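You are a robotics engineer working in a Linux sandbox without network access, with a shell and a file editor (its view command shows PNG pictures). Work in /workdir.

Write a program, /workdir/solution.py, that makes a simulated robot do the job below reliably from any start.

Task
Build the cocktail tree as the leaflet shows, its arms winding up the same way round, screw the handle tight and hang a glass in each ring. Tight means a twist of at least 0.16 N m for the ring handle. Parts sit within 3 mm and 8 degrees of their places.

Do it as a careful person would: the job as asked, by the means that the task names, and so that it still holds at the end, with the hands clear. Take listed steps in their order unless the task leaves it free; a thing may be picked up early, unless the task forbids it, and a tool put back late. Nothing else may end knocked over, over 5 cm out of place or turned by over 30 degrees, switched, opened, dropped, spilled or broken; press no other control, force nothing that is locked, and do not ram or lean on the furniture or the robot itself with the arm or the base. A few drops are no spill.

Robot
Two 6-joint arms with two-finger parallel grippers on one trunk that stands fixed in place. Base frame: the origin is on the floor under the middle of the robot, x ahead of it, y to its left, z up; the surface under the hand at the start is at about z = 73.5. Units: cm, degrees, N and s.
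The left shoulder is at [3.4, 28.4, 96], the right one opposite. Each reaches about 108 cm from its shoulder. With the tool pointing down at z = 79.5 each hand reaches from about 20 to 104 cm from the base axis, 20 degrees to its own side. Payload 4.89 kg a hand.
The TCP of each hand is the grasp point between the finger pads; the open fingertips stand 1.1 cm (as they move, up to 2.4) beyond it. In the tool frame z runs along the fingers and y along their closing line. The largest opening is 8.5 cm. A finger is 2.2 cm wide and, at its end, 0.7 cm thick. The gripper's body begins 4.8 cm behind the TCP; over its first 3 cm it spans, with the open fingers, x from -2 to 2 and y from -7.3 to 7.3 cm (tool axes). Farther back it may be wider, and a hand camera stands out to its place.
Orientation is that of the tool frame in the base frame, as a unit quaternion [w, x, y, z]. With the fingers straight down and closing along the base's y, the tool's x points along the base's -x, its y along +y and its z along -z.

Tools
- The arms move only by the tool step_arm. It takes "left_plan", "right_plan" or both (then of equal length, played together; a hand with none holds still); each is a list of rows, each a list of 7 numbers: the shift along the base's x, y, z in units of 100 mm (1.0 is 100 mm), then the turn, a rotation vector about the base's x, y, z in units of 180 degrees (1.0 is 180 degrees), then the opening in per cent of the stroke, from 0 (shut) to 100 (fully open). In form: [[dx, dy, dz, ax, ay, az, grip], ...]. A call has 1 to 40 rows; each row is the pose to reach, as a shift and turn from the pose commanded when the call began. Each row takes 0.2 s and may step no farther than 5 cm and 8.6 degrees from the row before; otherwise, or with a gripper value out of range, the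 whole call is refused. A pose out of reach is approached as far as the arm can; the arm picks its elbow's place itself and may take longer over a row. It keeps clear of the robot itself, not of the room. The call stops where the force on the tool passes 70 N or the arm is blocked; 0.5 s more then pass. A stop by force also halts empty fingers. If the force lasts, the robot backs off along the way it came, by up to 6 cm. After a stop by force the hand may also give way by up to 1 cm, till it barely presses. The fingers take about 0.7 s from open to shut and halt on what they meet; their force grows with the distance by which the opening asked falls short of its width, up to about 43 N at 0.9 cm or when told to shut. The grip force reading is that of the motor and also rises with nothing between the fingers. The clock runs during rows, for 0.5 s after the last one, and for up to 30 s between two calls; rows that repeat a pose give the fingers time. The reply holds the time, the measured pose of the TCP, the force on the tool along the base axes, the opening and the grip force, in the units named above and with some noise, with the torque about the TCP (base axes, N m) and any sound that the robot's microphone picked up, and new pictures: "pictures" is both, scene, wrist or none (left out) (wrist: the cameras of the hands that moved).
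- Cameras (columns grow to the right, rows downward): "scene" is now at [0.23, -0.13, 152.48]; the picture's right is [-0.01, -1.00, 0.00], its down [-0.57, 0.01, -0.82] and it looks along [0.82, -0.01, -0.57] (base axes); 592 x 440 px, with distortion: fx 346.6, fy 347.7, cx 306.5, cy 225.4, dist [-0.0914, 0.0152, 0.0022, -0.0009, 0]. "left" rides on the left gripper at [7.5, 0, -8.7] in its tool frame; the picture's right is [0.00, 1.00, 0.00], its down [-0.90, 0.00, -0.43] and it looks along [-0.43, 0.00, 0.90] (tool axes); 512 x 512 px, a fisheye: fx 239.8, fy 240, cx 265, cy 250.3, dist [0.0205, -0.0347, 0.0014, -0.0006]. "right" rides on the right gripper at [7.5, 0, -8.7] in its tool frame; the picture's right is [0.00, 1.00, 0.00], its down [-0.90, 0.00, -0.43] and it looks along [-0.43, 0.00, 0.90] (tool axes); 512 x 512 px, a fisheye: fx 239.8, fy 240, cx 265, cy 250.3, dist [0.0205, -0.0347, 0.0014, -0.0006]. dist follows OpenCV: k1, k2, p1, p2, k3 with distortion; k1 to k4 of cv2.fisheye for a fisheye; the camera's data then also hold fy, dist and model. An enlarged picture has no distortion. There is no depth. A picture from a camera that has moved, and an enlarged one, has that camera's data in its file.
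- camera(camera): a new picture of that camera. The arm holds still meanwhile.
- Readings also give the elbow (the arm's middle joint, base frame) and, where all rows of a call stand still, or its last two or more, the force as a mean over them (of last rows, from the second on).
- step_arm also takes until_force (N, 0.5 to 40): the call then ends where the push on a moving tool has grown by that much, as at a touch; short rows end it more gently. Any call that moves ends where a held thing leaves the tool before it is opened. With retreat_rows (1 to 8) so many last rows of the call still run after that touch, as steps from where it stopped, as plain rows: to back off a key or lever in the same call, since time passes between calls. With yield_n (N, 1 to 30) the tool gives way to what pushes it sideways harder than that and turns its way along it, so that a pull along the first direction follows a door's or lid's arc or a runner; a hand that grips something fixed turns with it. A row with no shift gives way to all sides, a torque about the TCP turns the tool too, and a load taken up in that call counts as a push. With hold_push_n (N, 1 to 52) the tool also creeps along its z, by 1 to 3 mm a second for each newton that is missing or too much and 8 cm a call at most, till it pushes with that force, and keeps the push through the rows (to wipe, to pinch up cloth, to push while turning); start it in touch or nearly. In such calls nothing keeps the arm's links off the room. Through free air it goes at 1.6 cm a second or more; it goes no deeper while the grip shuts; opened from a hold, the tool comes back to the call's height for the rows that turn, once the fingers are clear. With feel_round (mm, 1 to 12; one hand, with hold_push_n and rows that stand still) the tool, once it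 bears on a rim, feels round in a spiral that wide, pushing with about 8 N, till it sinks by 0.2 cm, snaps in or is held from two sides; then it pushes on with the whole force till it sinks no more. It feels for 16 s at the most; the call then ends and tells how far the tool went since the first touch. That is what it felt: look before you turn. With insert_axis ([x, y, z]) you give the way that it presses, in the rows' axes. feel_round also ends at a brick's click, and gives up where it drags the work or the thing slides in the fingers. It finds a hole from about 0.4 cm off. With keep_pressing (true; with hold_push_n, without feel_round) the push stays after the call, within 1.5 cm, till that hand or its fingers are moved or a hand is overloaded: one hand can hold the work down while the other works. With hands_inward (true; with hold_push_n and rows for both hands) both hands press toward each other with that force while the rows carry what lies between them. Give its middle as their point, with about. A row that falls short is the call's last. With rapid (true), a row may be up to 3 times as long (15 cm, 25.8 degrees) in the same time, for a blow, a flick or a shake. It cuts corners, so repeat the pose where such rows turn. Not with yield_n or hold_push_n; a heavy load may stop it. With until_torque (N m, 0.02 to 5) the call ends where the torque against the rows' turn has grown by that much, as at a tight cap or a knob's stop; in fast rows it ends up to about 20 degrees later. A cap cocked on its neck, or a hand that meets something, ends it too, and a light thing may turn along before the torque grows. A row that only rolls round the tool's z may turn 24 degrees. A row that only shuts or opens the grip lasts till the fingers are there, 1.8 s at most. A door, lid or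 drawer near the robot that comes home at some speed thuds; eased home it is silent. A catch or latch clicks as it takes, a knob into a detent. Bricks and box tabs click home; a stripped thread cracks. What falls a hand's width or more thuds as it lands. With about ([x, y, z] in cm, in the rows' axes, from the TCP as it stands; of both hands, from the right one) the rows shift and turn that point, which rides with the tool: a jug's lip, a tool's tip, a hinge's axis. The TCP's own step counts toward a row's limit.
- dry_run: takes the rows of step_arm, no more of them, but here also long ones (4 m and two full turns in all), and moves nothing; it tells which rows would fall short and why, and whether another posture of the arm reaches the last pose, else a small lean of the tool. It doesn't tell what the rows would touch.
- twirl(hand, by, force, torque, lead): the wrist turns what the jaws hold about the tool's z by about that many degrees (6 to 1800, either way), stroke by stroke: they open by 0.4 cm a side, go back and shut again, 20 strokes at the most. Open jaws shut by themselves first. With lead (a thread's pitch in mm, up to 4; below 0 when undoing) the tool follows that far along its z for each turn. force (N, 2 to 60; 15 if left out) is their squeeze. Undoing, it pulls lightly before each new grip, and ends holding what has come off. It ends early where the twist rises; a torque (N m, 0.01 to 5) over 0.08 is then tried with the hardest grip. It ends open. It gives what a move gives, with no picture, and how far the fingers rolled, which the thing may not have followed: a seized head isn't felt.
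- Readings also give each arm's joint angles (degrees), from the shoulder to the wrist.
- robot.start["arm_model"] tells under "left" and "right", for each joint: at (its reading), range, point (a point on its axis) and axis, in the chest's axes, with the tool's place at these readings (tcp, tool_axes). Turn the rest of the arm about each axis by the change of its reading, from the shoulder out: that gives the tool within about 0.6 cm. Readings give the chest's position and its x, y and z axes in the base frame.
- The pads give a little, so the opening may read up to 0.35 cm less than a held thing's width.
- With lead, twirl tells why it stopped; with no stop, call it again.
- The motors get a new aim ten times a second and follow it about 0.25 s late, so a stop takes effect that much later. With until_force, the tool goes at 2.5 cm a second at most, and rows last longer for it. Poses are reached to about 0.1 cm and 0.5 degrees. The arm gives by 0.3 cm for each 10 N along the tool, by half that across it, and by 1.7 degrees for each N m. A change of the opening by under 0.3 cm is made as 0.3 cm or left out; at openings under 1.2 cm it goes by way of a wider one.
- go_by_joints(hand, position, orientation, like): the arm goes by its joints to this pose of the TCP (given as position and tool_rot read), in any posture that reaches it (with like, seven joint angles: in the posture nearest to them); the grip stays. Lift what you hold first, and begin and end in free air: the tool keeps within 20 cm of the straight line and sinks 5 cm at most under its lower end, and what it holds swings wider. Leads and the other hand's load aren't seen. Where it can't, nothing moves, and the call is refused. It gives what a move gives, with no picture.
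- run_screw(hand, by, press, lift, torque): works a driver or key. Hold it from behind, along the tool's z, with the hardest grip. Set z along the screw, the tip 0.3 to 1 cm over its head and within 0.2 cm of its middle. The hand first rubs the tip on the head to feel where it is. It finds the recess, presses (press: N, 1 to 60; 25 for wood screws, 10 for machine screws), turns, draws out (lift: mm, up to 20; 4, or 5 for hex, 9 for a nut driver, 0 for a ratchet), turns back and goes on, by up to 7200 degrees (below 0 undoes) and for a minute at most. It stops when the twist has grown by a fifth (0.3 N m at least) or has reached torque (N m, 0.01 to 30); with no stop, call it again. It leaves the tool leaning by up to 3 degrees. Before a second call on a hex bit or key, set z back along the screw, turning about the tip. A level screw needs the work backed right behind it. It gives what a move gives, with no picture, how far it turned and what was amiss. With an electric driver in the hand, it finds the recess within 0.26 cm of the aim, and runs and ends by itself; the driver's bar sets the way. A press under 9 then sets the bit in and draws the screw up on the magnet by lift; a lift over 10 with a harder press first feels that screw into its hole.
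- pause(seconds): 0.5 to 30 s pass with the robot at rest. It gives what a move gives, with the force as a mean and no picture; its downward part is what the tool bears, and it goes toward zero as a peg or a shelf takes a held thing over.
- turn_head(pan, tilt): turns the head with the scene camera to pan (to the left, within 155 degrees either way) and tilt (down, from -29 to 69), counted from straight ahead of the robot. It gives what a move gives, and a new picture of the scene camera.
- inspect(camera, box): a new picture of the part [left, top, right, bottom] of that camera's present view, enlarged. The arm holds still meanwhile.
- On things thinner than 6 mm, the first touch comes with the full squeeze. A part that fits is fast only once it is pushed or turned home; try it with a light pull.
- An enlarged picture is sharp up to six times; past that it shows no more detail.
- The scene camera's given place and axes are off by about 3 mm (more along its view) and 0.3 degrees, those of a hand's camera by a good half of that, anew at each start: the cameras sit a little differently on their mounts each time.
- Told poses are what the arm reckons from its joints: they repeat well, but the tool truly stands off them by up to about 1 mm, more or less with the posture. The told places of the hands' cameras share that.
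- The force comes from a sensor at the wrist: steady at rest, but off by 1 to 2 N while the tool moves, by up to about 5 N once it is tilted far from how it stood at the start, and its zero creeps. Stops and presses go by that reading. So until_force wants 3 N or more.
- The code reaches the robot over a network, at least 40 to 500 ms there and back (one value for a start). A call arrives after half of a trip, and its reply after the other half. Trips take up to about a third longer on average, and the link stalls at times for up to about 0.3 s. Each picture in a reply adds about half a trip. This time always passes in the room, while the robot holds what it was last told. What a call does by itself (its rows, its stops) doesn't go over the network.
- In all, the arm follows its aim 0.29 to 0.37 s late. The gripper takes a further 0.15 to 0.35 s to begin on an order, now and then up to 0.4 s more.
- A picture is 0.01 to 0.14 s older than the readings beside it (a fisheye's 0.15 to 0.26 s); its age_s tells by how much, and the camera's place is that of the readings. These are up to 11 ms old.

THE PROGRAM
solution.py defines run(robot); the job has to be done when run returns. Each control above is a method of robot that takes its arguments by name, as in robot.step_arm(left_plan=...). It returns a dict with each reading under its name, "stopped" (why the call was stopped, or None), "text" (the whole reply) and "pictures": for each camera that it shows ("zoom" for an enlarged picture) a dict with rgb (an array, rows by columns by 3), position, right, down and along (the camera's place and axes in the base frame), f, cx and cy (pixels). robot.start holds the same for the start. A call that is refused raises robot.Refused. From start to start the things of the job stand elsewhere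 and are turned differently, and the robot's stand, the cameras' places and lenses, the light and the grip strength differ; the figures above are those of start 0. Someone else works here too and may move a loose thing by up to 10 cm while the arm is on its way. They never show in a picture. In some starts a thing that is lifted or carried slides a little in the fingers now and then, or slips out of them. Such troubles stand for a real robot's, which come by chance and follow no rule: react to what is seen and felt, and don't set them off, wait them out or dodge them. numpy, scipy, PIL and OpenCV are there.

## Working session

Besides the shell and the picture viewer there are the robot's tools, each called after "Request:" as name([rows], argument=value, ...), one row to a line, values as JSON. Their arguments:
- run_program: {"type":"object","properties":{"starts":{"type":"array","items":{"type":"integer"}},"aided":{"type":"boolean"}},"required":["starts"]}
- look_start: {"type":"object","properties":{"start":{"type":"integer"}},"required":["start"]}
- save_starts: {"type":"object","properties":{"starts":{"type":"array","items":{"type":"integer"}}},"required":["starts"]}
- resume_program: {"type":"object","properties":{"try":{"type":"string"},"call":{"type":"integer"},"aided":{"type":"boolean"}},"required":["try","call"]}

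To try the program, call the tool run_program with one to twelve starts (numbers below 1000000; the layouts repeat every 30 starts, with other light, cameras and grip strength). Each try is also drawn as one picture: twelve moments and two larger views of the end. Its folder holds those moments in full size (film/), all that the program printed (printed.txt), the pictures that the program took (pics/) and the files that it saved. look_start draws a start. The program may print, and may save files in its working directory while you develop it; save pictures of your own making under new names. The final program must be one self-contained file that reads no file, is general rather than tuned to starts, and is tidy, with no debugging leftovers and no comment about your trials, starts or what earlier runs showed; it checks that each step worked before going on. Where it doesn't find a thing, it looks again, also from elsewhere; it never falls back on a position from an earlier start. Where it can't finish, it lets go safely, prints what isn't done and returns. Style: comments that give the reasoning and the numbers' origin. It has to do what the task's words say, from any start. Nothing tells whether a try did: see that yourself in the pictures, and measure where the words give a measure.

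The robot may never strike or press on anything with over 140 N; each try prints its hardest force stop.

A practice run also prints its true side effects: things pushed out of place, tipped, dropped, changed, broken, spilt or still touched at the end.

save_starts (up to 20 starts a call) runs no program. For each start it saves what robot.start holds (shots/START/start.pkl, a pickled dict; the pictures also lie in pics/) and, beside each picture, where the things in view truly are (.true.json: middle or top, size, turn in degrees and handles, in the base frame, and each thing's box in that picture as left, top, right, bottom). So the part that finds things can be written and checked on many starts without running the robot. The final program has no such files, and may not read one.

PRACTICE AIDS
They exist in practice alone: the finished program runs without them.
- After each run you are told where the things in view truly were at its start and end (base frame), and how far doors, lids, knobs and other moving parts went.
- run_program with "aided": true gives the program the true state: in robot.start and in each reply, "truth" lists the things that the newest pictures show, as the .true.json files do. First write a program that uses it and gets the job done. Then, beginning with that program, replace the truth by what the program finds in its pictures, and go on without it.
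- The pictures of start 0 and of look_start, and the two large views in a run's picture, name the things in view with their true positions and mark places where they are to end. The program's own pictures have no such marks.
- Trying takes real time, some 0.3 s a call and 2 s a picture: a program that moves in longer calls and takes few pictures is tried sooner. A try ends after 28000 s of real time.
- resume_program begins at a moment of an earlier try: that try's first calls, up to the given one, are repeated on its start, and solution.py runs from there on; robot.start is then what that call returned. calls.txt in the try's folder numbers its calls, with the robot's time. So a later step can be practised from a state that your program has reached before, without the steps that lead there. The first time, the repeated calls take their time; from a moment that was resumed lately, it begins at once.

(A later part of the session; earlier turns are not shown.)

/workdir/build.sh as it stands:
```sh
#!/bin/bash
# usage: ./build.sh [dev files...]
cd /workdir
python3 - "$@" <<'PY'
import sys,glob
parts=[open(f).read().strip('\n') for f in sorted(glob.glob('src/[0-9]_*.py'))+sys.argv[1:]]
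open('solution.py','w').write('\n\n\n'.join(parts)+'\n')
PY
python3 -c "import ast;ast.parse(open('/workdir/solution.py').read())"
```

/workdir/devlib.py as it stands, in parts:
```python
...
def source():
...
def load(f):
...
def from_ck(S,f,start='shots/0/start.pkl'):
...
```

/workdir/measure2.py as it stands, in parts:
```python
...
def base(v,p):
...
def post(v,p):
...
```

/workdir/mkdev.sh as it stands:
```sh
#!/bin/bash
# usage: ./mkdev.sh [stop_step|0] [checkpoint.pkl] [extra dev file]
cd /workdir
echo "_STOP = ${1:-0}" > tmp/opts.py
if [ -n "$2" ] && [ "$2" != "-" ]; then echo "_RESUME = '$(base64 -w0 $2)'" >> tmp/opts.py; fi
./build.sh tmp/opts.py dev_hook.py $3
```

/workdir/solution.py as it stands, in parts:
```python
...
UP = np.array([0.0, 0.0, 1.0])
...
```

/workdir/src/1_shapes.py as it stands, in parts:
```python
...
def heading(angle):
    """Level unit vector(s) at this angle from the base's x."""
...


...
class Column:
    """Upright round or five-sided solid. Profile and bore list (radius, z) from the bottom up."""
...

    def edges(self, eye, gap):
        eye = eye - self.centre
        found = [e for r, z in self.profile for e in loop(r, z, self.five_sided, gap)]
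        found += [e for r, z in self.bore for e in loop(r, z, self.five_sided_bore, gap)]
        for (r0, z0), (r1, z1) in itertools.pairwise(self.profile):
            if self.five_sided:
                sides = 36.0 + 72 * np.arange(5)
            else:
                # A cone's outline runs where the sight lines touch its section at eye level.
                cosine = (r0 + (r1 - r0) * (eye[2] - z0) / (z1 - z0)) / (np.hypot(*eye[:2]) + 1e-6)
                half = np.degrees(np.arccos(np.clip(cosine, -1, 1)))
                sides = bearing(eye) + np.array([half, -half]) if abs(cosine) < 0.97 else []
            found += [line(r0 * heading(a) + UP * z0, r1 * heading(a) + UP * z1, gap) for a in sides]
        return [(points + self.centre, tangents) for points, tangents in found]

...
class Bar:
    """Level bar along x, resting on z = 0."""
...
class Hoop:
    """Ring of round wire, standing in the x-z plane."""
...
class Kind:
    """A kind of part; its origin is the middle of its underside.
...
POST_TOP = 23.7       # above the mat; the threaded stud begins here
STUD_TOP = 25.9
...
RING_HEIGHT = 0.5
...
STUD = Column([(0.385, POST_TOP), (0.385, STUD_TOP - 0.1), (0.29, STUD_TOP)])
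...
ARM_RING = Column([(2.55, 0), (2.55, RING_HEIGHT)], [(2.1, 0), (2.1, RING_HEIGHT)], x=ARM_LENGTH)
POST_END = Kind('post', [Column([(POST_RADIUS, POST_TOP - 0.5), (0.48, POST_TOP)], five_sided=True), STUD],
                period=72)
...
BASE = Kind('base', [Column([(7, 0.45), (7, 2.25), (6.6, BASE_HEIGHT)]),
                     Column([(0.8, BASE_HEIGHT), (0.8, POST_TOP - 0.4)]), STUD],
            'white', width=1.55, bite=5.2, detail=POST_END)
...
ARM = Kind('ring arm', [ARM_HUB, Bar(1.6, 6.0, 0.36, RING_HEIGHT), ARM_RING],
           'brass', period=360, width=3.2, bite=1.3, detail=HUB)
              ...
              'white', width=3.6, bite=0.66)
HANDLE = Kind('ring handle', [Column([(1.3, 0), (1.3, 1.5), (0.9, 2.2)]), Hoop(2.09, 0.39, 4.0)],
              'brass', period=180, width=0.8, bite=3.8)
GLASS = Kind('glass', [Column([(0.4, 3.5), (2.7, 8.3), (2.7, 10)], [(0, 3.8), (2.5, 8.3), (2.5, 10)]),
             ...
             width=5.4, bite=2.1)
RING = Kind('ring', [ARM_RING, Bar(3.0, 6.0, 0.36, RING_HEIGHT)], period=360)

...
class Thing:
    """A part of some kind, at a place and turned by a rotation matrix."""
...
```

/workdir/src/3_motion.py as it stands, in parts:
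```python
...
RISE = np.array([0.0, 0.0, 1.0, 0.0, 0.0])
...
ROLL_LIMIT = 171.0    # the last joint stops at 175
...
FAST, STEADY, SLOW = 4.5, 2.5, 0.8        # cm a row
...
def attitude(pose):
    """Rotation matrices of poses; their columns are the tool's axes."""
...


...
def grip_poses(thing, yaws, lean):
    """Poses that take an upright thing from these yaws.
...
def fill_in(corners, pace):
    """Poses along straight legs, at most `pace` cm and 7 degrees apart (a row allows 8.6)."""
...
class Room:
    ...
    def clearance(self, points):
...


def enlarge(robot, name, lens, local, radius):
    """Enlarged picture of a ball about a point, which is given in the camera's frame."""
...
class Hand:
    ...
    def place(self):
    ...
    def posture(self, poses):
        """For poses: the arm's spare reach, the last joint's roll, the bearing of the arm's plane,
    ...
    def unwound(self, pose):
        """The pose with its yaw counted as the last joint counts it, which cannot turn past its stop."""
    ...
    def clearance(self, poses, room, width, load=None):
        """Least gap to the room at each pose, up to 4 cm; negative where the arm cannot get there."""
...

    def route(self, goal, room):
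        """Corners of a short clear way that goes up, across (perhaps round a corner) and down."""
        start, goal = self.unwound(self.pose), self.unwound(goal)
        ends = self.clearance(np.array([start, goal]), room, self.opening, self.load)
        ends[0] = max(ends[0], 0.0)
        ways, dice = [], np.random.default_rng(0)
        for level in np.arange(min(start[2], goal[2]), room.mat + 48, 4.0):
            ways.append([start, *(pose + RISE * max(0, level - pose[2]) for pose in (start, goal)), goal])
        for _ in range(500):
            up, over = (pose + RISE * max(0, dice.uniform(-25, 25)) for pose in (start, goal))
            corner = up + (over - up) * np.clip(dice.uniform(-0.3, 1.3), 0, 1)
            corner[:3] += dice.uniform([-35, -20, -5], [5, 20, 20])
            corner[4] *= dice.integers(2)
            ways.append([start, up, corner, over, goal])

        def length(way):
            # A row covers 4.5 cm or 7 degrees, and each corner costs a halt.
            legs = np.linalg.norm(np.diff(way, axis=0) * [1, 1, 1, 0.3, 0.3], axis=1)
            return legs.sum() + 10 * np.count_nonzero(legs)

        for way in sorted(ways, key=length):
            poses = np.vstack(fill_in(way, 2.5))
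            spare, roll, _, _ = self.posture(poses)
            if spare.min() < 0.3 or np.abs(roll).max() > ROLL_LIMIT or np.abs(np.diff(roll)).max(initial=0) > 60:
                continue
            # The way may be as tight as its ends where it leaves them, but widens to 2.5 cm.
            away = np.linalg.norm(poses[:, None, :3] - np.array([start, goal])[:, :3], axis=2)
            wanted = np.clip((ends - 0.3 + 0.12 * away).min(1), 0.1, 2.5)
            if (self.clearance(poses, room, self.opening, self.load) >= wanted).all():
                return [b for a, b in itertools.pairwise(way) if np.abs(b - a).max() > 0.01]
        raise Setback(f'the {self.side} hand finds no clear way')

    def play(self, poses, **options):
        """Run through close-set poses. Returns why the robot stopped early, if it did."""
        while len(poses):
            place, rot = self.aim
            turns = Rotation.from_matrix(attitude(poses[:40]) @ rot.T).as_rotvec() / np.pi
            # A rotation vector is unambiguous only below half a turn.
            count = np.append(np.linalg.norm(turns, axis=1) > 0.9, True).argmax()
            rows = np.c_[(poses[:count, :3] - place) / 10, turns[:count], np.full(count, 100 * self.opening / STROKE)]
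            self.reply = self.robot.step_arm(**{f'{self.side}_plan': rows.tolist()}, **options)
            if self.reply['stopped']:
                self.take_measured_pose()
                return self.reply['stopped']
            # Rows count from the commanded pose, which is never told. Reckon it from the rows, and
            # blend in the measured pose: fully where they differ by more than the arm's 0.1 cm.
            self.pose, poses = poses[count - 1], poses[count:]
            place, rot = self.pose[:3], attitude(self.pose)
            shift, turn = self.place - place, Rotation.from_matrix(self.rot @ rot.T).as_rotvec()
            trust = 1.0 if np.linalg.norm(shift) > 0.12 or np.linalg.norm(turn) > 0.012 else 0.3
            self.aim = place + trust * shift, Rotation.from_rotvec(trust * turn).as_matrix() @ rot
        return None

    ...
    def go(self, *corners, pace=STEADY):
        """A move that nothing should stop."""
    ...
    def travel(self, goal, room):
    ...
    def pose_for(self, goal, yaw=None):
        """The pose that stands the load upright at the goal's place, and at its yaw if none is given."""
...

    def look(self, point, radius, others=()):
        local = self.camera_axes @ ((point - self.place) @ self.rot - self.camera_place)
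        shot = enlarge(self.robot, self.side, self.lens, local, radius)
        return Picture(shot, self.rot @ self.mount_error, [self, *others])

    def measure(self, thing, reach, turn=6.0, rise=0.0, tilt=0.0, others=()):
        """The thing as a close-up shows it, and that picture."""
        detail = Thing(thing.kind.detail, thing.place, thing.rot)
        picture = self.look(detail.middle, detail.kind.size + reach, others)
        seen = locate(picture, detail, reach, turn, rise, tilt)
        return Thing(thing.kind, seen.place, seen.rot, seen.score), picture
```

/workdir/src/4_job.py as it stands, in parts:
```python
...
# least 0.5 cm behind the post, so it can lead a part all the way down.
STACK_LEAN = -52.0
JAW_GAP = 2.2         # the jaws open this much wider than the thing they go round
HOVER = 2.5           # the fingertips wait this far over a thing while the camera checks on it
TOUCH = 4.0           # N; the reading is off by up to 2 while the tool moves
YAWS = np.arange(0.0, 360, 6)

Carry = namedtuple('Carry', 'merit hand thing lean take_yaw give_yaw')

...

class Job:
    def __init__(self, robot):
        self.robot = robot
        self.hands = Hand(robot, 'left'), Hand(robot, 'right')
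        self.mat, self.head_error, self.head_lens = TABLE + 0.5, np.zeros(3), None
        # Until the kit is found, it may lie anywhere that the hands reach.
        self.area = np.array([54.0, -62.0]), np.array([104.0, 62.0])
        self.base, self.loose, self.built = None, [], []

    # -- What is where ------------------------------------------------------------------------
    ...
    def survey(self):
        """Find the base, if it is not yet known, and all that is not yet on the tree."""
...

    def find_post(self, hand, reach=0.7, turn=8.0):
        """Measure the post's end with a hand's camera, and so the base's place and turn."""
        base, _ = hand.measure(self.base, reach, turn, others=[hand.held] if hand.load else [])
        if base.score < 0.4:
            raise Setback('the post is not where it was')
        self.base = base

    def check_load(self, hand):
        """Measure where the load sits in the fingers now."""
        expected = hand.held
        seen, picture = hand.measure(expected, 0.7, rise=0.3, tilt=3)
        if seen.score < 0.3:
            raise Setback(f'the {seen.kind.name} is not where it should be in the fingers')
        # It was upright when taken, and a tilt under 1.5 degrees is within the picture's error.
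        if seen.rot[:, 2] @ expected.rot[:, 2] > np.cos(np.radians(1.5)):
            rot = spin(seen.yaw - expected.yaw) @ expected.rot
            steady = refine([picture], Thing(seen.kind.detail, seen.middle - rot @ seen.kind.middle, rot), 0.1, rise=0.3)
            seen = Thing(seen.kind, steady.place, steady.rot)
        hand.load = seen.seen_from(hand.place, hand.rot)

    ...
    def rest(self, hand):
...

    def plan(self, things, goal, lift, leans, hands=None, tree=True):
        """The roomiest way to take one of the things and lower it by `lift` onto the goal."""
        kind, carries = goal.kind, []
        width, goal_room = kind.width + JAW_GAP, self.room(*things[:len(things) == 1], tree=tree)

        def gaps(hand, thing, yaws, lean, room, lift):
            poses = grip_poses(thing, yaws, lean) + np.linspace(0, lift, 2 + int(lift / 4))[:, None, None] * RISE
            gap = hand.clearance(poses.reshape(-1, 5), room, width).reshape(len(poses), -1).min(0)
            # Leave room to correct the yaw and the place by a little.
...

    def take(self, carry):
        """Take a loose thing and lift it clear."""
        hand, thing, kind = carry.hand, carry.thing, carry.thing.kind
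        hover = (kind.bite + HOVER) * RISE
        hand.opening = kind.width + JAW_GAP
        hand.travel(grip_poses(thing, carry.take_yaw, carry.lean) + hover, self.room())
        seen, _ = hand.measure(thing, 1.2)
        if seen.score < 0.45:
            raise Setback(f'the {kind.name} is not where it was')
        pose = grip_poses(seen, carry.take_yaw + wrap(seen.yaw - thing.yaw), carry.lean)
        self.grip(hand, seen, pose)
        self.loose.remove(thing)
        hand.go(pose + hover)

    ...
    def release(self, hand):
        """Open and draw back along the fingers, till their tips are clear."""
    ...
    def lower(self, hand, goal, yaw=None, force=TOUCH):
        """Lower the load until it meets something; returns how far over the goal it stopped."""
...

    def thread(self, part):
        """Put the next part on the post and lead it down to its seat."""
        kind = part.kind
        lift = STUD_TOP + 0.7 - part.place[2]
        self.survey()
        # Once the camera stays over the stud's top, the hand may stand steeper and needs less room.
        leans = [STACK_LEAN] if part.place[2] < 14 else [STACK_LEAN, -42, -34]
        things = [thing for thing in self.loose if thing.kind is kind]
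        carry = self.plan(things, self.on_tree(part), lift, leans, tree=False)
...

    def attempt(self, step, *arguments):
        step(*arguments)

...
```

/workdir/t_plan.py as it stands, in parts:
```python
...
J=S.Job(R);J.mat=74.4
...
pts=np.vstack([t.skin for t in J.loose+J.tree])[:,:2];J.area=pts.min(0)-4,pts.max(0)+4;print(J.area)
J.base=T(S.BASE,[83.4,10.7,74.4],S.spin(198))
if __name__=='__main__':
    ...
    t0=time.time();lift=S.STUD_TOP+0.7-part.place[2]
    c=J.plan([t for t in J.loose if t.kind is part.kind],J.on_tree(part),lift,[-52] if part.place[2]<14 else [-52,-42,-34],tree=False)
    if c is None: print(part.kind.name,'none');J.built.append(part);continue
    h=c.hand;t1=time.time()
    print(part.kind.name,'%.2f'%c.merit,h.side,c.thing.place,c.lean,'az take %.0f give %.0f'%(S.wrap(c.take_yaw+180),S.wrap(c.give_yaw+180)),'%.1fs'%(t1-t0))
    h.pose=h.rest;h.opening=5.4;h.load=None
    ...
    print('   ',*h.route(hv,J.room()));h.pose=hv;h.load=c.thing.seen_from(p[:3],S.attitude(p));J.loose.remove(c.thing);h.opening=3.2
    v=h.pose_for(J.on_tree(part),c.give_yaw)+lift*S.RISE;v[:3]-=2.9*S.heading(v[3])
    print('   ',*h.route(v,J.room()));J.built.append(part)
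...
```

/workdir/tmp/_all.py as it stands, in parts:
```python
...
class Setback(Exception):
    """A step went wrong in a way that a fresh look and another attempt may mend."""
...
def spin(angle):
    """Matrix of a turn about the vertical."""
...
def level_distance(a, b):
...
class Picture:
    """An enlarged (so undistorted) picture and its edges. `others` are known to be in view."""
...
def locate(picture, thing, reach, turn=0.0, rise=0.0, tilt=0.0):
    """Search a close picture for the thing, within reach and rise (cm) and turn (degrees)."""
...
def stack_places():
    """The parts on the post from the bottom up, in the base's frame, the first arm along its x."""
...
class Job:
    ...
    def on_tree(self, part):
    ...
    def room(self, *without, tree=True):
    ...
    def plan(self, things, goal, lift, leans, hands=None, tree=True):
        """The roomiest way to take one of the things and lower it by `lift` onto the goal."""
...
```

```bash
cd /workdir && python3 - <<'EOF'
import re
p='src/3_motion.py';s=open(p).read()
a=s.index('    def route(self, goal, room):');b=s.index('    def play(self, poses, **options):')
s=s[:a]+'''    def route(self, goal, room):
        """Corners of a short clear way: a best-first search over straight legs between scattered poses."""
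        ends = np.array([self.unwound(self.pose), self.unwound(goal)])
        snug = np.maximum(self.clearance(ends, room, self.opening, self.load), 0)

        def clear(poses):
            # The way may be as tight as its ends where it leaves them, but widens to 2.5 cm.
            away = np.linalg.norm(poses[:, None, :3] - ends[:, :3], axis=2)
            wanted = np.clip((snug - 0.3 + 0.12 * away).min(1), 0.0, 2.5)
            return self.clearance(poses, room, self.opening, self.load) >= wanted

        dice = np.random.default_rng(0)
        between = ends[0] + (ends[1] - ends[0]) * np.clip(dice.uniform(-1, 2, (500, 1)), 0, 1)
        aside = dice.uniform([-35, -25, -5, -40, -40], [10, 25, 30, 40, 40], (500, 5)) * dice.random((500, 1))
        poses = np.vstack([ends + rise * RISE for rise in range(3, 33, 3)] + [between + aside])
        poses = np.vstack([ends, poses[clear(poses)]])
        # A row covers 4.5 cm or 7 degrees, and each corner costs a halt.
        lengths = np.linalg.norm((poses[:, None] - poses) * [1, 1, 1, 0.3, 0.3], axis=2) + 10
        to_go = np.r_[lengths[0, 1], 0, lengths[2:, 1]]
        ways, costs = {0: []}, np.full(lengths.shape, np.inf)
        costs[0, 1:] = (lengths[0] + 1.3 * to_go)[1:]
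        while np.isfinite(costs.min()):
            a, b = np.unravel_index(costs.argmin(), costs.shape)
            gone, costs[a, b] = costs[a, b] - 1.3 * to_go[b], np.inf
            leg = np.vstack([poses[a], *fill_in(poses[[a, b]], 2.0)])
            # A jump of the roll means that the wrist would flip on the way.
            if clear(leg[1:]).all() and np.abs(np.diff(self.posture(leg)[1])).max() < 30:
                ways[b] = ways[a] + [poses[b]]
                if b == 1:
                    return ways[b]
                costs[b] = gone + lengths[b] + 1.3 * to_go
                costs[:, list(ways)] = np.inf
        raise Setback(f'the {self.side} hand finds no clear way')

'''+s[b:]
open(p,'w').write(s)
EOF
cat > tmp/t1.py <<'EOF'
import sys;sys.path.insert(0,'.')
from devlib import *
import time
np.set_printoptions(precision=1,suppress=True,linewidth=170)
S=source();J=from_ck(S,'runs/013_start0/ck_210.pkl')
part=S.stack_places()[9];lift=S.STUD_TOP+0.7-part.place[2]
for leans in ([-52],[-42],[-34],[-20]):
  c=J.plan([t for t in J.loose if t.kind is part.kind],J.on_tree(part),lift,leans,tree=False)
  print(c and c[3:],c and c.merit)
  if not c: continue
  h=c.hand;h.opening=5.4
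  p=S.grip_poses(c.thing,c.take_yaw,c.lean);hv=p+(part.kind.bite+2.5)*S.RISE
  t0=time.time();print(*h.route(hv,J.room()),time.time()-t0)
EOF
python3 tmp/t1.py; python3 t_plan.py
```

```text
(-52, np.float64(155.75597781911324), np.float64(191.96768800714773)) -1.267556072408417
[ 81.9  23.   86.6 164.7 -44.7] [ 89.8  23.3  81.3 155.8 -52. ] 0.09897279739379883
(-42, np.float64(155.75597781911324), np.float64(191.96768800714773)) -0.3133923389501089
[ 77.3  24.   82.6 162.2 -31.8] [ 90.4  23.9  83.6 159.2 -45. ] [ 90.2  23.1  81.5 155.8 -42. ] 1.2249610424041748
(-34, np.float64(155.75597781911324), np.float64(191.96768800714773)) -0.2284898452709062
[ 77.9  29.1 100.6 166.2 -13. ] [ 90.4  23.4  81.5 154.7 -34.1] [ 90.5  23.   81.5 155.8 -34. ] 1.4651334285736084
None None
(array([ 64.5, -35.2]), array([98.3, 52.5]))
long sleeve 1.55 right [90.3 -4.5 74.4] -52 az take -24 give -12 0.0s
    [ 81.5 -17.6 104.7 105.  -31.8] [ 89.2  -4.   86.7 156.  -52. ]
    [ 86.8   1.6 106.1 163.  -52. ] [ 85.1  10.3 108.4 168.  -52. ]
    [ 44.9 -55.2 104.3   2.4  -3.6] [ 48. -56. 104.   0.   0.] 0.3s
ring arm 1.33 left [72.8 22.5 74.4] -52 az take -42 give 66 0.1s
    [ 71.4  23.6  84.  132.5 -46.9] [ 71.9  23.3  81.2 138.  -52. ]
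    [ 60.8  23.5  95.8  42.3 -33.8] [  81.4   16.6  102.9 -110.5  -41.9] [  84.1   12.3  104.  -114.   -52. ]
    [  77.7    6.6   90.5 -110.9  -48.1] [ 48.  56. 104.  -0.   0.] 3.0s
short spacer 0.17 right [75.8 -4.  74.4] -52 az take -18 give -12 0.1s
    [ 60.4 -10.   86.  121.3 -18.9] [ 74.7  -3.6  80.2 162.  -52. ]
    [ 81.1  -4.8 102.5 162.2 -42.2] [ 85.1  10.3 103.4 168.  -52. ]
    [ 43.6 -48.3 102.    8.1 -11.2] [ 48. -56. 104.   0.   0.] 1.3s
ring arm 0.60 left [78.8 37.5 74.4] -52 az take 84 give -96 0.1s
    [ 56.   46.2  92.7 -62.5 -32.4] [ 78.7  36.3  81.2 -96.  -52. ]
    [ 76.7  30.4  92.9 -88.4 -28.7] [ 71.7  16.9 104.8  79.  -45.4] [ 83.2   9.  104.   84.  -52. ]
    [ 48.  56. 104.  -0.   0.] 6.0s
short spacer 1.89 right [ 75.8 -10.5  74.4] -34 az take -12 give 0 0.3s
    [ 60.8  -9.6  85.5 150.8 -18.6] [ 75.4 -10.4  80.4 168.  -34. ]
    [ 83.4   0.  100.9 175.  -34. ] [ 85.9  10.7 103.7 180.  -34. ]
    [ 48. -56. 104.   0.   0.] 0.2s
ring arm 0.79 left [87.8 37.5 74.4] -34 az take 72 give -36 0.1s
    [ 63.3  38.1  93.5 -68.7 -33.2] [  87.7   37.1   81.4 -108.   -34. ]
    [ 72.3  19.1  99.8 -13.3 -17.2] [ 84.1   7.5 107.5 135.5 -32.9] [ 85.4   9.2 104.2 144.  -34. ]
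    [ 48.  56. 104.  -0.   0.] 0.6s
short spacer 0.14 left [82.8 -4.  74.4] -34 az take 24 give 30 0.2s
    [  68.7    0.4   82.7 -144.3  -28.1] [  82.4   -4.2   80.4 -156.   -34. ]
    [  73.6   -4.3   84.5 -156.9  -38.1] [  81.1    8.6  106.3 -153.6  -35.7] [  85.5   11.9  103.7 -150.   -34. ]
    [ 45.8  33.4 110.9 -42.2  -3.4] [ 48.  56. 104.  -0.   0.] 4.6s
ring arm 0.75 left [90.8 22.5 74.4] -34 az take -30 give -66 0.1s
    [ 82.2  19.5  87.6 147.1 -25.6] [ 90.4  22.7  81.4 150.  -34. ]
    [ 83.7  16.2 107.4 110.4 -33.6] [ 84.4   8.4 104.2 114.  -34. ]
    [ 48.  56. 104.  -0.   0.] 0.7s
short spacer 0.31 right [ 82.8 -10.5  74.4] -52 az take -30 give -18 0.1s
    [ 60.3 -14.9  94.9  85.1 -41.9] [ 81.8  -9.9  80.2 150.  -52. ]
    [ 80.6  -8.7  98.2 153.9 -74.9] [ 85.2  10.  103.9 161.4 -51.4] [ 85.1  10.2 103.4 162.  -52. ]
    [ 46.2 -48.8 105.4  14.1 -13.2] [ 48. -56. 104.   0.   0.] 3.1s
ring arm 0.07 left [81.8 22.5 74.4] -34 az take 12 give 48 0.1s
    [  80.3   21.9   81.9 -166.9  -33.5] [  81.4   22.4   81.4 -168.   -34. ]
    [  81.4   22.4   99.4 -168.   -34. ] [  85.1   12.5  104.2 -132.   -34. ]
    [ 56.7  32.9 111.5 -47.3 -17.2] [ 48.  56. 104.  -0.   0.] 0.8s
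top collar -0.19 right [ 90.3 -11.   74.4] -34 az take -30 give -18 0.1s
    [ 59.7 -20.3  95.3  59.5   7.6] [ 83.9  -8.6  85.1 135.2  -1.8] [ 90.  -10.8  80.2 150.  -34. ]
    [ 87.5  -0.6 100.8 157.  -34. ] [ 85.8   9.9 103.7 162.  -34. ]
    [ 48. -56. 104.   0.   0.] 1.9s
```

```bash
cd /workdir && python3 - <<'EOF'
p='src/3_motion.py';s=open(p).read()
old=s[s.index("            # The way may be as tight as its ends"):s.index("        dice = np.random.default_rng(0)\n        between")]
new='''            # The way may be as tight as its ends where it leaves them, but widens to 2.5 cm. It
            # also climbs, to pass over whatever someone may have moved since the last look.
            away = np.linalg.norm(poses[:, None, :3] - ends[:, :3], axis=2)
            wanted = np.clip((snug - 0.3 + 0.12 * away).min(1), 0.0, 2.5)
            floor = np.minimum((ends[:, 2] + 0.6 * (away - 9)).min(1), room.mat + 20)
            return (self.clearance(poses, room, self.opening, self.load) >= wanted) & (poses[:, 2] > floor)

'''
s=s.replace(old,new)
open(p,'w').write(s)

p='src/1_shapes.py';s=open(p).read()
s=s.replace('''    def edges(self, eye, gap):
        eye = eye - self.centre
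''','''    def raised(self, z):
        return Column(self.profile + [0, z], self.bore + [0, z], self.five_sided, self.five_sided_bore)

    def edges(self, eye, gap):
        eye = eye - self.centre
''')
s=s.replace('''HANDLE = Kind('ring handle', [Column([(1.3, 0), (1.3, 1.5), (0.9, 2.2)]), Hoop(2.09, 0.39, 4.0)],
              'brass', period=180, width=0.8, bite=3.8)''','''# Taken by its round hub, which centres it; the ring stands edgewise between the fingers.
HANDLE = Kind('ring handle', [Column([(1.3, 0), (1.3, 1.5), (0.9, 2.2)]), Hoop(2.09, 0.39, 4.0)],
              'brass', period=180, width=2.6, bite=6.1)''')
s=s.replace("RING = Kind('ring', [ARM_RING, Bar(3.0, 6.0, 0.36, RING_HEIGHT)], period=360)","RING = Kind('ring', [Column(ARM_RING.profile, ARM_RING.bore)])")
open(p,'w').write(s)

p='src/4_job.py';s=open(p).read()
old=s[s.index("    def find_post(self"):s.index("    def check_load(self")]
new='''    def find_post(self, hand, reach=0.7, turn=8.0):
        """Measure the post's end with a hand's camera, and so the base's place and turn."""
        end, top = POST_END, self.built[-1] if self.built else None
        if top and top.place[2] + top.kind.height > POST_TOP:
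            # The top part covers the post's taper, and shows its place just as well.
            end = Kind('post', [STUD, top.kind.solids[0].raised(top.place[2])], period=72 * (top.kind is ARM))
        seen, _ = hand.measure(Thing(end, self.base.place, self.base.rot), reach, turn)
        if seen.score < 0.35:
            raise Setback('the post is not where it was')
        self.base = Thing(BASE, seen.place, seen.rot)

'''
s=s.replace(old,new)
old=s[s.index("    def thread(self, part):"):s.index("    def attempt(self")]
new='''    def bring_over_post(self, hand, part, yaw):
        """Line the load up just over the stud, by one look at both."""
        lift = (STUD_TOP + 0.7 - part.place[2]) * RISE
        view = hand.pose_for(self.on_tree(part), yaw) + lift
        # The load waits beside the post, on the side away from the camera, which then sees both from above.
        to_camera = attitude(view) @ (hand.camera_place - hand.load.place)
        view[:3] -= 2.9 * heading(view[3]) * np.sign(to_camera @ heading(view[3]))
        hand.travel(view, self.room())
        self.check_load(hand)
        self.find_post(hand)
        hand.go(hand.pose_for(self.on_tree(part), yaw) + lift, pace=SLOW)

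    def thread(self, part):
        """Put the next part on the post and lead it down to its seat."""
        kind = part.kind
        self.survey()
        leans = [lean for lean, most in STACK_LEANS if STUD_TOP - part.place[2] - kind.height < most]
        things = [thing for thing in self.loose if thing.kind is kind]
        carry = self.plan(things, self.on_tree(part), STUD_TOP + 0.7 - part.place[2], leans, tree=False)
        if not carry:
            raise Setback(f'no way to bring a {kind.name} to the post')
        hand, yaw = carry.hand, None if kind is ARM else carry.give_yaw
        self.take(carry)
        for _ in range(3):
            self.bring_over_post(hand, part, yaw)
            over = hand.pose
            if abs(self.lower(hand, self.on_tree(part), yaw, force=7)) < 0.3:
                break
            hand.go(over)
        else:
            raise Setback(f'the {kind.name} does not go down the post')
        self.built.append(part)
        self.release(hand)
        self.rest(hand)

'''
s=s.replace(old,new)
s=s.replace('''STACK_LEAN = -52.0
''','''STACK_LEAN = -52.0
# Steeper leans need less room round the part, but allow only so much of the post to stand over it.
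STACK_LEANS = (STACK_LEAN, STUD_TOP), (-42.0, 11.0), (-34.0, 11.0), (-20.0, 5.0)
''')
open(p,'w').write(s)
p='src/3_motion.py';s=open(p).read()
old=s[s.index("    def look(self, point"):]
new='''    def look(self, point, radius, others=()):
        local = self.camera_axes @ ((point - self.place) @ self.rot - self.camera_place)
        shot = enlarge(self.robot, self.side, self.lens, local, radius)
        return Picture(shot, self.rot @ self.mount_error, [self, *others])

    def measure(self, thing, reach, turn=6.0, rise=0.0, tilt=0.0, others=()):
        """The thing as a close-up shows it, and that picture."""
        detail = Thing(thing.kind.detail, thing.place, thing.rot)
        if self.load and self.load.kind is not thing.kind:
            others = [*others, self.held]
        picture = self.look(detail.middle, detail.kind.size + reach, others)
        seen = locate(picture, detail, reach, turn, rise, tilt)
        return Thing(thing.kind, seen.place, seen.rot, seen.score), picture
'''
s=s.replace(old,new)
open(p,'w').write(s)
EOF
sed -i 's/\[-52\] if part.place\[2\]<14 else \[-52,-42,-34\]/[l for l,m in S.STACK_LEANS if S.STUD_TOP-part.place[2]-part.kind.height<m]/' t_plan.py; python3 t_plan.py | grep -v '^    ' ; python3 t_plan.py | tail -12
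```

```text
(array([ 64.5, -35.2]), array([98.3, 52.5]))
long sleeve 1.55 right [90.3 -4.5 74.4] -52.0 az take -24 give -12 0.0s
ring arm 1.33 left [72.8 22.5 74.4] -52.0 az take -42 give 66 0.1s
short spacer 0.17 right [75.8 -4.  74.4] -52.0 az take -18 give -12 0.1s
ring arm 1.57 left [78.8 37.5 74.4] -34.0 az take 84 give -96 0.2s
short spacer 1.89 right [ 75.8 -10.5  74.4] -34.0 az take -12 give 0 0.2s
ring arm 0.79 left [87.8 37.5 74.4] -34.0 az take 72 give -36 0.1s
short spacer 0.14 left [82.8 -4.  74.4] -34.0 az take 24 give 30 0.2s
ring arm 1.42 left [81.8 22.5 74.4] -20.0 az take -60 give -96 0.2s
short spacer 0.82 left [ 82.8 -10.5  74.4] -20.0 az take -54 give -42 0.1s
ring arm -0.56 left [90.8 22.5 74.4] -34.0 az take -24 give 12 0.1s
top collar 0.25 right [ 90.3 -11.   74.4] -20.0 az take -42 give 6 0.1s
    [ 77.8  12.4 106.8  84.1 -26.4] [ 83.1   8.  104.3  84.  -20. ]
    [ 59.4  47.6 107.7  19.5   1.4] [ 48.  56. 104.  -0.   0.] 0.4s
short spacer 0.82 left [ 82.8 -10.5  74.4] -20.0 az take -54 give -42 0.1s
    [ 73.5 -10.   90.  115.8 -23.3] [ 82.7 -10.3  80.5 126.  -20. ]
    [ 82.9  -8.   89.2 130.4 -15.9] [ 85.4   8.9 103.7 138.  -20. ]
    [ 48.  56. 104.  -0.   0.] 0.3s
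ring arm -0.56 left [90.8 22.5 74.4] -34.0 az take -24 give 12 0.1s
    [ 82.1  31.1  95.8 125.5  -5.3] [ 90.3  22.5  81.5 157.2 -34.4] [ 90.4  22.7  81.4 156.  -34. ]
    [ 89.3  24.3  82.3 155.7 -31. ] [ 77.5  22.3  98.5 153.3 -40. ] [  67.7   20.   109.9 -105.3  -21.1] [  85.8   11.2  104.2 -168.   -34. ]
    [ 48.  56. 104.  -0.   0.] 16.4s
top collar 0.25 right [ 90.3 -11.   74.4] -20.0 az take -42 give 6 0.1s
    [ 74.7 -34.2 105.3  86.4   2.1] [ 83.1 -11.6  93.4 123.6  -4.5] [ 90.2 -10.9  80.2 138.  -20. ]Traceback (most recent call last):
  File "/workdir/t_plan.py", line 23, in <module>
    print('   ',*h.route(v,J.room()));J.built.append(part)
                 ~~~~~~~^^^^^^^^^^^^
  File "/workdir/tmp/_all.py", line 755, in route
    raise Setback(f'the {self.side} hand finds no clear way')
S.Setback: the right hand finds no clear way
Traceback (most recent call last):
  File "/workdir/t_plan.py", line 23, in <module>
    print('   ',*h.route(v,J.room()));J.built.append(part)
                 ~~~~~~~^^^^^^^^^^^^
  File "/workdir/tmp/_all.py", line 755, in route
    raise Setback(f'the {self.side} hand finds no clear way')
S.Setback: the right hand finds no clear way
```

```bash
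cd /workdir && sed -i 's/(-42.0, 11.0), (-34.0, 11.0)/(-42.0, 10.0), (-34.0, 10.0)/' src/4_job.py && cat > tmp/t2.py <<'EOF'
import sys;sys.path.insert(0,'.')
from t_plan import *
np.set_printoptions(precision=2,suppress=True,linewidth=170)
J.base=T(S.BASE,[83.6,10.5,74.4],S.spin(198))
arms=[t for t in J.loose if t.kind is S.ARM];print([t.place[:2] for t in arms])
for part in S.stack_places():
    lift=S.STUD_TOP+0.7-part.place[2]
    if part.kind is S.ARM:
        row=[]
        for t in arms:
            c=J.plan([t],J.on_tree(part),lift,[l for l,m in S.STACK_LEANS if S.STUD_TOP-part.place[2]-part.kind.height<m],tree=False)
            row.append('%s %5.2f %3.0f'%(c.hand.side[0],c.merit+0.01*abs(c.lean)+0.01*S.level_distance(t.place,c.hand.shoulder),c.lean) if c else '     -     ')
        print(' | '.join(row))
    J.built.append(part)
EOF
python3 tmp/t2.py
```

```text
(array([ 64.5, -35.2]), array([98.3, 52.5]))
[array([90.8, 22.5]), array([81.8, 22.5]), array([72.8, 22.5]), array([87.8, 37.5]), array([78.8, 37.5])]
     -      | l  1.19 -52 | l  2.54 -52 |      -      |      -     
     -      |      -      |      -      | l  1.46 -52 | l  1.85 -52
l  1.51 -34 | l  0.75 -34 | l  2.82 -34 | l  1.67 -34 | l  2.57 -34
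l  2.12 -34 | l  2.42 -20 | l  2.94 -20 | l  2.96 -20 | l  2.96 -20
l  0.75 -34 | l  2.00 -20 | l  2.91 -20 | l  1.13 -34 | l  1.13 -34
```

```bash
cd /workdir && python3 - <<'EOF'
p='src/4_job.py';s=open(p).read()
old=s[s.index("    def plan(self"):s.index("    def take(self")]
new='''    def plan(self, things, goal, lift, leans, hands=None, on_post=False):
        """A roomy way to take one of the things and lower it by `lift` onto the goal, if there is one.

        The leans are trusted to keep a hand clear of the tree while it works on the post.
        """
        kind, choices = goal.kind, []

        def gaps(hand, thing, lean, room, lift, aside=False):
            poses = grip_poses(thing, thing.yaw + YAWS, lean) + np.linspace(0, lift, 2 + int(lift / 4))[:, None, None] * RISE
            if aside:
                poses = np.vstack([poses, beside_post(poses[-1:])])
            gap = hand.clearance(poses.reshape(-1, 5), room, kind.width + JAW_GAP).reshape(len(poses), -1).min(0)
            # Leave room to correct the yaw and the place by a little.
            spare, roll, _, _ = hand.posture(poses)
            return np.minimum.reduce([gap, 2 * spare.min(0) - 1, (ROLL_LIMIT - 4 - np.abs(roll).max(0)) / 3]), roll[0]

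        for thing in things:
            room, goal_room = self.room(thing, tree=kind is not BASE), self.room(thing, tree=not on_post)
            carries = []
            for hand, lean in itertools.product(hands or self.hands, leans):
                take, take_roll = gaps(hand, thing, lean, room, kind.bite + HOVER)
                give, give_roll = gaps(hand, goal, lean, goal_room, lift, on_post)
                if kind is HANDLE:
                    take[YAWS % 180 != 0] = -9    # with its ring between the fingers
                if kind is BASE:
                    take[YAWS % 36 != 18] = -9    # with one pad on a side of the post
                both = np.minimum(np.minimum(take[:, None], give), 3.0)
                if kind in (ARM, BASE):
                    both[YAWS[:, None] != YAWS] = -9    # these must arrive at the goal's yaw
                # Of equally roomy ways, the plainest: little lean, little turning, the nearer hand.
                merit = (both - 0.002 * np.abs(take_roll[:, None] - give_roll) - 0.01 * abs(lean)
                         - 0.01 * level_distance(thing.place, hand.shoulder) - 9 * (both < 0.5))
                i, j = np.unravel_index(merit.argmax(), merit.shape)
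                carries.append(Carry(merit[i, j], both[i, j], hand, thing, lean, thing.yaw + YAWS[i], goal.yaw + YAWS[j]))
            choices.append(max(carries, key=lambda carry: carry.merit))
        # Given room enough, the farthest thing goes first: the growing tree will be in its way.
        return max((carry for carry in choices if carry.gap >= 0.5), default=None,
                   key=lambda carry: min(carry.gap, 1.4) + 0.005 * level_distance(carry.thing.place, 0))

'''
s=s.replace(old,new)
s=s.replace("'merit hand thing lean take_yaw give_yaw'","'merit gap hand thing lean take_yaw give_yaw'")
s=s.replace("tree=False)","on_post=True)")
s=s.replace('''class Job:
''','''def beside_post(poses):
    """From poses over the post, those in which the camera sees past the load down onto the post."""
    # At a lean of -38 the camera is plumb over the load; the post has to be on the camera's side.
    shift = 2.9 * heading(poses[..., 3]) * np.sign(poses[..., 4:] + 38)
    return poses + np.concatenate([shift, 0 * shift[..., :2]], -1)


class Job:
''')
old=s[s.index("        view = hand.pose_for(self.on_tree(part), yaw) + lift\n"):s.index("        self.check_load(hand)\n        self.find_post(hand)\n        hand.go(hand.pose_for")]
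s=s.replace(old,"        hand.travel(beside_post(hand.pose_for(self.on_tree(part), yaw) + lift), self.room())\n")
open(p,'w').write(s)
p='src/3_motion.py';s=open(p).read()
s=s.replace('''        while np.isfinite(costs.min()):
            a, b = np.unravel_index(costs.argmin(), costs.shape)
''','''        for _ in range(min(5000, len(poses) ** 2 // 2)):
            a, b = np.unravel_index(costs.argmin(), costs.shape)
            if np.isinf(costs[a, b]):
                break
''').replace("range(min(5000, len(poses) ** 2 // 2))","range(5000)")
open(p,'w').write(s)
s=open('t_plan.py').read()
s=s.replace('tree=False','on_post=True').replace("v=h.pose_for(J.on_tree(part),c.give_yaw)+lift*S.RISE;v[:3]-=2.9*S.heading(v[3])","v=S.beside_post(h.pose_for(J.on_tree(part),c.give_yaw)+lift*S.RISE)").replace("%c.merit","%c.gap").replace("83.4,10.7","83.6,10.5")
open('t_plan.py','w').write(s)
EOF
python3 t_plan.py
```

```text
(array([ 64.5, -35.2]), array([98.3, 52.5]))
long sleeve 3.00 right [90.3 -4.5 74.4] -52.0 az take -24 give -12 0.0s
    [ 81.5 -17.6 104.7 105.  -31.8] [ 89.2  -4.   86.7 156.  -52. ]
    [ 86.9   1.5 106.1 163.  -52. ] [ 85.3  10.1 108.4 168.  -52. ]
    [ 55.6 -28.3 104.3  84.9 -25.1] [ 48. -56. 104.   0.   0.] 0.3s
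ring arm 1.65 left [81.8 22.5 74.4] -52.0 az take -42 give 66 0.1s
    [ 78.6  20.8  82.2 136.  -50.7] [ 80.9  23.3  81.2 138.  -52. ]
    [ 62.8  17.8  93.8  90.5 -44. ] [ 72.6  19.8 103.4 -80.6 -40.7] [  84.3   12.1  104.  -114.   -52. ]
    [  77.9    6.4   90.5 -110.9  -48.1] [ 56.   44.8 105.6 -24.4  -4.5] [ 48.  56. 104.  -0.   0.] 7.0s
short spacer 1.42 right [75.8 -4.  74.4] -52.0 az take -12 give -6 0.1s
    [ 59.7 -18.8  95.8 105.3 -14.4] [ 74.7  -3.8  80.2 168.  -52. ]
    [ 79.4  -2.4  94.4 175.1 -57.3] [ 84.2   8.4 104.4 172.5 -51.8] [ 85.3  10.3 103.4 174.  -52. ]
    [ 48.2 -55.2 106.1   3.5  -3. ] [ 48. -56. 104.   0.   0.] 1.3s
ring arm 1.79 left [87.8 37.5 74.4] -52.0 az take 96 give -84 0.0s
    [ 64.1  44.3 100.3 -27.9 -25.5] [ 87.9  36.3  81.2 -84.  -52. ]
    [ 71.5  31.2  95.8 -40.9 -33.8] [ 77.5   6.8 106.4  86.9 -46.9] [ 83.8   8.8 104.   96.  -52. ]
    [ 48.  56. 104.  -0.   0.] 2.0s
short spacer 3.00 right [ 75.8 -10.5  74.4] -34.0 az take -12 give 0 0.2s
    [ 53.  -23.6  93.8  77.6 -36.4] [ 75.4 -10.4  80.4 168.  -34. ]
    [ 78.4   9.4 103.8 178.3 -32.2] [ 80.3  10.5 103.7 180.  -34. ]
    [ 48. -56. 104.   0.   0.] 0.2s
ring arm 2.01 left [90.8 22.5 74.4] -34.0 az take 18 give -90 0.1s
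    [ 65.8  35.1  99.  -79.8 -21.2] [  90.    23.2   81.6 -159.3  -35.1] [  90.4   22.4   81.4 -162.   -34. ]
    [ 75.9  29.1  97.8 -47.5  -8.1] [ 82.9  21.6 107.4  86.4 -33.6] [ 83.6  13.8 104.2  90.  -34. ]
    [ 48.  56. 104.  -0.   0.] 4.1s
short spacer 1.33 left [82.8 -4.  74.4] -34.0 az take 6 give 18 0.2s
    [  79.5  -10.    86.7 -164.6  -26.7] [  82.4   -4.    80.4 -174.   -34. ]
    [  73.6   -4.2   84.5 -174.9  -38.1] [  80.4    9.5  103.7 -162.   -34. ]
    [ 50.5  41.2 109.9 -18.8  -6.7] [ 48.  56. 104.  -0.   0.] 1.5s
ring arm 3.00 left [78.8 37.5 74.4] -20.0 az take 102 give 66 0.1s
    [ 66.4  32.2  89.3 -65.4 -22.5] [ 78.8  37.3  81.5 -78.  -20. ]
    [  83.9   12.2  106.1 -109.4  -12.4] [  82.3    7.7  104.3 -114.   -20. ]
    [  84.2   11.9  103.4 -108.   -20.7] [ 48.  56. 104.  -0.   0.] 0.9s
short spacer 1.93 left [ 82.8 -10.5  74.4] -20.0 az take -54 give -42 0.1s
    [ 73.5 -10.   90.  115.8 -23.3] [ 82.7 -10.3  80.5 126.  -20. ]
    [ 78.5 -11.5  86.  124.6 -16. ] [ 79.   10.1 104.7 136.  -18.7] [ 81.3  12.6 103.7 138.  -20. ]
    [ 48.  56. 104.  -0.   0.] 1.7s
ring arm 3.00 left [72.8 22.5 74.4] -20.0 az take -144 give -108 0.1s
    [ 73.   22.6  81.5  36.  -20. ]
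    [ 81.4  15.  103.8  69.5 -21.7] [ 84.6  13.5 104.3  72.  -20. ]
    [ 48.2  55.9 104.4  -0.6   0.6] [ 48.  56. 104.  -0.   0.] 0.1s
top collar 1.84 right [ 90.3 -11.   74.4] -20.0 az take -54 give 54 0.1s
    [ 75.3 -17.1 105.8 136.8 -13.4] [ 90.4 -10.1  82.3 129.5 -23. ] [ 90.2 -10.8  80.2 126.  -20. ]
    [72.2 -8.8 98.8  4.7 -3.2] [  81.8    8.   103.7 -126.   -20. ]
    [ 48. -56. 104.   0.   0.] 3.2s
```

```bash
cd /workdir && cat > tmp/exp.py <<'EOF'
def screw_handle(self):
    top = self.built[-1]
    part = Thing(HANDLE, top.place + UP * top.kind.height)
    self.survey()
    things = [t for t in self.loose if t.kind is HANDLE]
    carry = self.plan(things, self.on_tree(part), STUD_TOP + 0.7 - part.place[2], [0], [self.screwing_hand], on_post=True)
    print(carry)
    hand = carry.hand
    self.take(carry)
    plane = hand.posture(grip_poses(self.on_tree(part), 0, 0))[2]
    yaw = plane + 90
    self.bring_over_post(hand, part, yaw)
    print('gap', self.lower(hand, self.on_tree(part), yaw, force=5))
    self.part, self.yaw = part, yaw
Job.screw_handle = screw_handle
_b = Job.build
def build(self):
    _b(self)
    self.attempt(self.screw_handle)
Job.build = build
EOF
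./mkdev.sh 0 runs/013_start0/ck_210.pkl tmp/exp.py && grep -c . solution.py
```

```text
1061
```

Request:
resume_program(try="013_start0", call=210, aided=true)

```text
start 0: the program ran to its end; ended at 589 s after 53 calls; force stops 0; side effects: tree handle is still touched; picture: runs/014_start0/film.png
truly, at the start (base frame, cm): long sleeve middle [90.3, -4.5, 78.1], turned -90.0 degrees; ring arm middle [90.8, 27.2, 75.4], turned 90.0 degrees; cordial glass middle [90.8, -18.0, 79.4], turned -90.0 degrees; short spacer middle [82.8, -4.0, 74.9], turned -90.0 degrees; ring arm middle [81.8, 27.2, 75.4], turned 90.0 degrees; cordial glass middle [90.8, -28.0, 79.4], turned -90.0 degrees; short spacer middle [75.8, -4.0, 74.9], turned -90.0 degrees; ring arm middle [72.8, 27.2, 75.4], turned 90.0 degrees; cordial glass middle [81.3, -18.5, 79.4], turned -90.0 degrees; short spacer middle [75.8, -10.5, 74.9], turned -90.0 degrees; ring arm middle [87.8, 42.2, 75.4], turned 90.0 degrees; cordial glass middle [81.3, -28.5, 79.4], turned -90.0 degrees; short spacer middle [82.8, -10.5, 74.9], turned -90.0 degrees; ring arm middle [78.8, 42.2, 75.4], turned 90.0 degrees; cordial glass middle [72.3, -23.0, 79.4], turned -90.0 degrees; top collar middle [90.3, -11.0, 74.8], turned -90.0 degrees
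truly, at the end (base frame, cm): long sleeve middle [83.6, 10.4, 80.8], turned -80.0 degrees; ring arm middle [80.8, 14.3, 97.4], turned 126.0 degrees; cordial glass middle [90.8, -18.0, 79.4], turned -90.0 degrees; short spacer middle [83.6, 10.4, 93.0], turned -79.0 degrees; ring arm middle [86.4, 14.3, 94.5], turned 53.0 degrees; cordial glass middle [90.8, -28.0, 79.4], turned -90.0 degrees; short spacer middle [83.6, 10.5, 87.0], turned -81.0 degrees; ring arm middle [79.1, 9.0, 85.5], turned -162.0 degrees; cordial glass middle [81.3, -18.5, 79.4], turned -90.0 degrees; short spacer middle [83.6, 10.4, 90.0], turned -76.0 degrees; ring arm middle [88.1, 8.9, 91.5], turned -19.0 degrees; cordial glass middle [81.3, -28.5, 79.4], turned -90.0 degrees; short spacer middle [83.5, 10.5, 96.0], turned -80.0 degrees; ring arm middle [83.6, 5.8, 88.5], turned -90.0 degrees; cordial glass middle [72.3, -23.0, 79.4], turned -90.0 degrees; top collar middle [83.5, 10.4, 99.0], turned 18.0 degrees
] F[-0.1 -1.1 -1.4] T[ 0.19 -0.06  0.01] w3.60 
  c246 r [  83.41   10.26  100.79 -131.42  -20.13] n4 {'until_force': 7} e[-0.06 -0.04  0.48] F[ 0.7 -0.5 -0.2] T[0.08 0.07 0.04] w3.60 stopped in row 4 (right hand): FORCE;  on the row's line, as far along as the tool got
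  c247 r [  83.35   10.22  101.27 -131.31  -20.31] n2  e[0.1  0.02 0.01] F[ 0.5 -0.7 -1.2] T[0.13 0.01 0.01] w5.88 
  c248 r [  82.31    9.01  106.15 -131.31  -20.31] n3  e[ 0.02  0.04 -0.04] F[ 0.  -0.6 -0.5] T[ 0.07 -0.01 -0.03] w5.88 
  c249 r [ 48. -56. 104.   0.   0.] n19  e[-0.01  0.02  0.  ] F[ 1.3 -0.4  0.2] T[ 0.07  0.21 -0.01] w5.88 
STEP 16 screw_handle   [call 249, clock 566, real 499]
  c252 STOCK 2.4s han(69.6,43.8|0.68) gla(81.7,-18.6|0.57) gla(91.3,-18.1|0.56) gla(91.4,-28.2|0.56) gla(72.6,-23.2|0.55) gla(81.7,-28.8|0.55)
Carry(merit=np.float64(1.4494630972911273), gap=np.float64(2.090690498622621), hand=<<run_path>.Hand object at 0x7f2a93751940>, thing=<<run_path>.Thing object at 0x7f2a933b4210>, lean=0, take_yaw=np.float64(89.72419050010089), give_yaw=np.float64(65.65048508375949))
  c253 l [69.58 43.79 85.83 89.72  0.  ] n16  e[ 0.02 -0.04 -0.03] F[0.4 0.1 0.2] T[-0.06  0.03 -0.03] w4.85 
  c254 SEE ring handle [69.95 43.5  74.49] yaw 90.6 tilt 0.0 score 0.72 moved [ 0.37 -0.29 -0.  ] 0.8 truth-err 
  c255 l [69.95 43.5  83.83 90.56  0.  ] n1  e[-0.   -0.04 -0.04] F[ 0.6 -0.3  0.1] T[-0.01  0.07  0.02] w4.85 
  c256 l [69.95 43.5  77.23 90.56  0.  ] n9 {'until_force': 4.0} e[ 0.03 -0.01  0.01] F[0.4 0.1 0.4] T[-0.02  0.04  0.01] w4.85 
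  c257 l [69.95 43.5  77.23 90.56  0.  ] n2  e[-0.03 -0.01 -0.02] F[-2.2 -0.3  0.4] T[0.02 0.1  0.  ] w2.59 
  c258 l [69.95 43.5  85.83 90.56  0.  ] n4  e[-0.05 -0.03 -0.03] F[ 0.4  0.1 -1.5] T[-0.02  0.05  0.  ] w2.59 
  c259 l [ 84.22  13.33 103.81  77.12  -0.08] n19  e[ 0.06 -0.02  0.07] F[-0.2  0.2 -1. ] T[-0.05 -0.05  0.01] w2.59 
  c260 SEE ring handle [ 84.38  13.48 100.82] yaw 77.5 tilt 1.3 score 0.85 moved [ 0.08  0.15 -0.33] 0.5 truth-err 
  c261 SEE post [83.6  10.52 74.49] yaw -162.3 tilt 0.0 score 0.63 moved [ 0.03  0.   -0.  ] -0.0 truth-err 
  c262 l [ 83.53  10.38 104.14  77.12  -0.08] n4  e[ 0.01 -0.03 -0.01] F[ 0.4  0.  -1.1] T[-0.02  0.06  0.  ] w2.59 
  c263 l [ 83.53  10.38 101.99  77.12  -0.08] n3 {'until_force': 5} e[0.07 0.04 0.77] F[ 0.5 -1.1  1.4] T[ 0.07 -0.04  0.02] w2.59 stopped in row 3 (left hand): FORCE;  on the row's line, as far along as the tool got
gap 0.2726346260091361
END calls 263 clock 589 real 534
```

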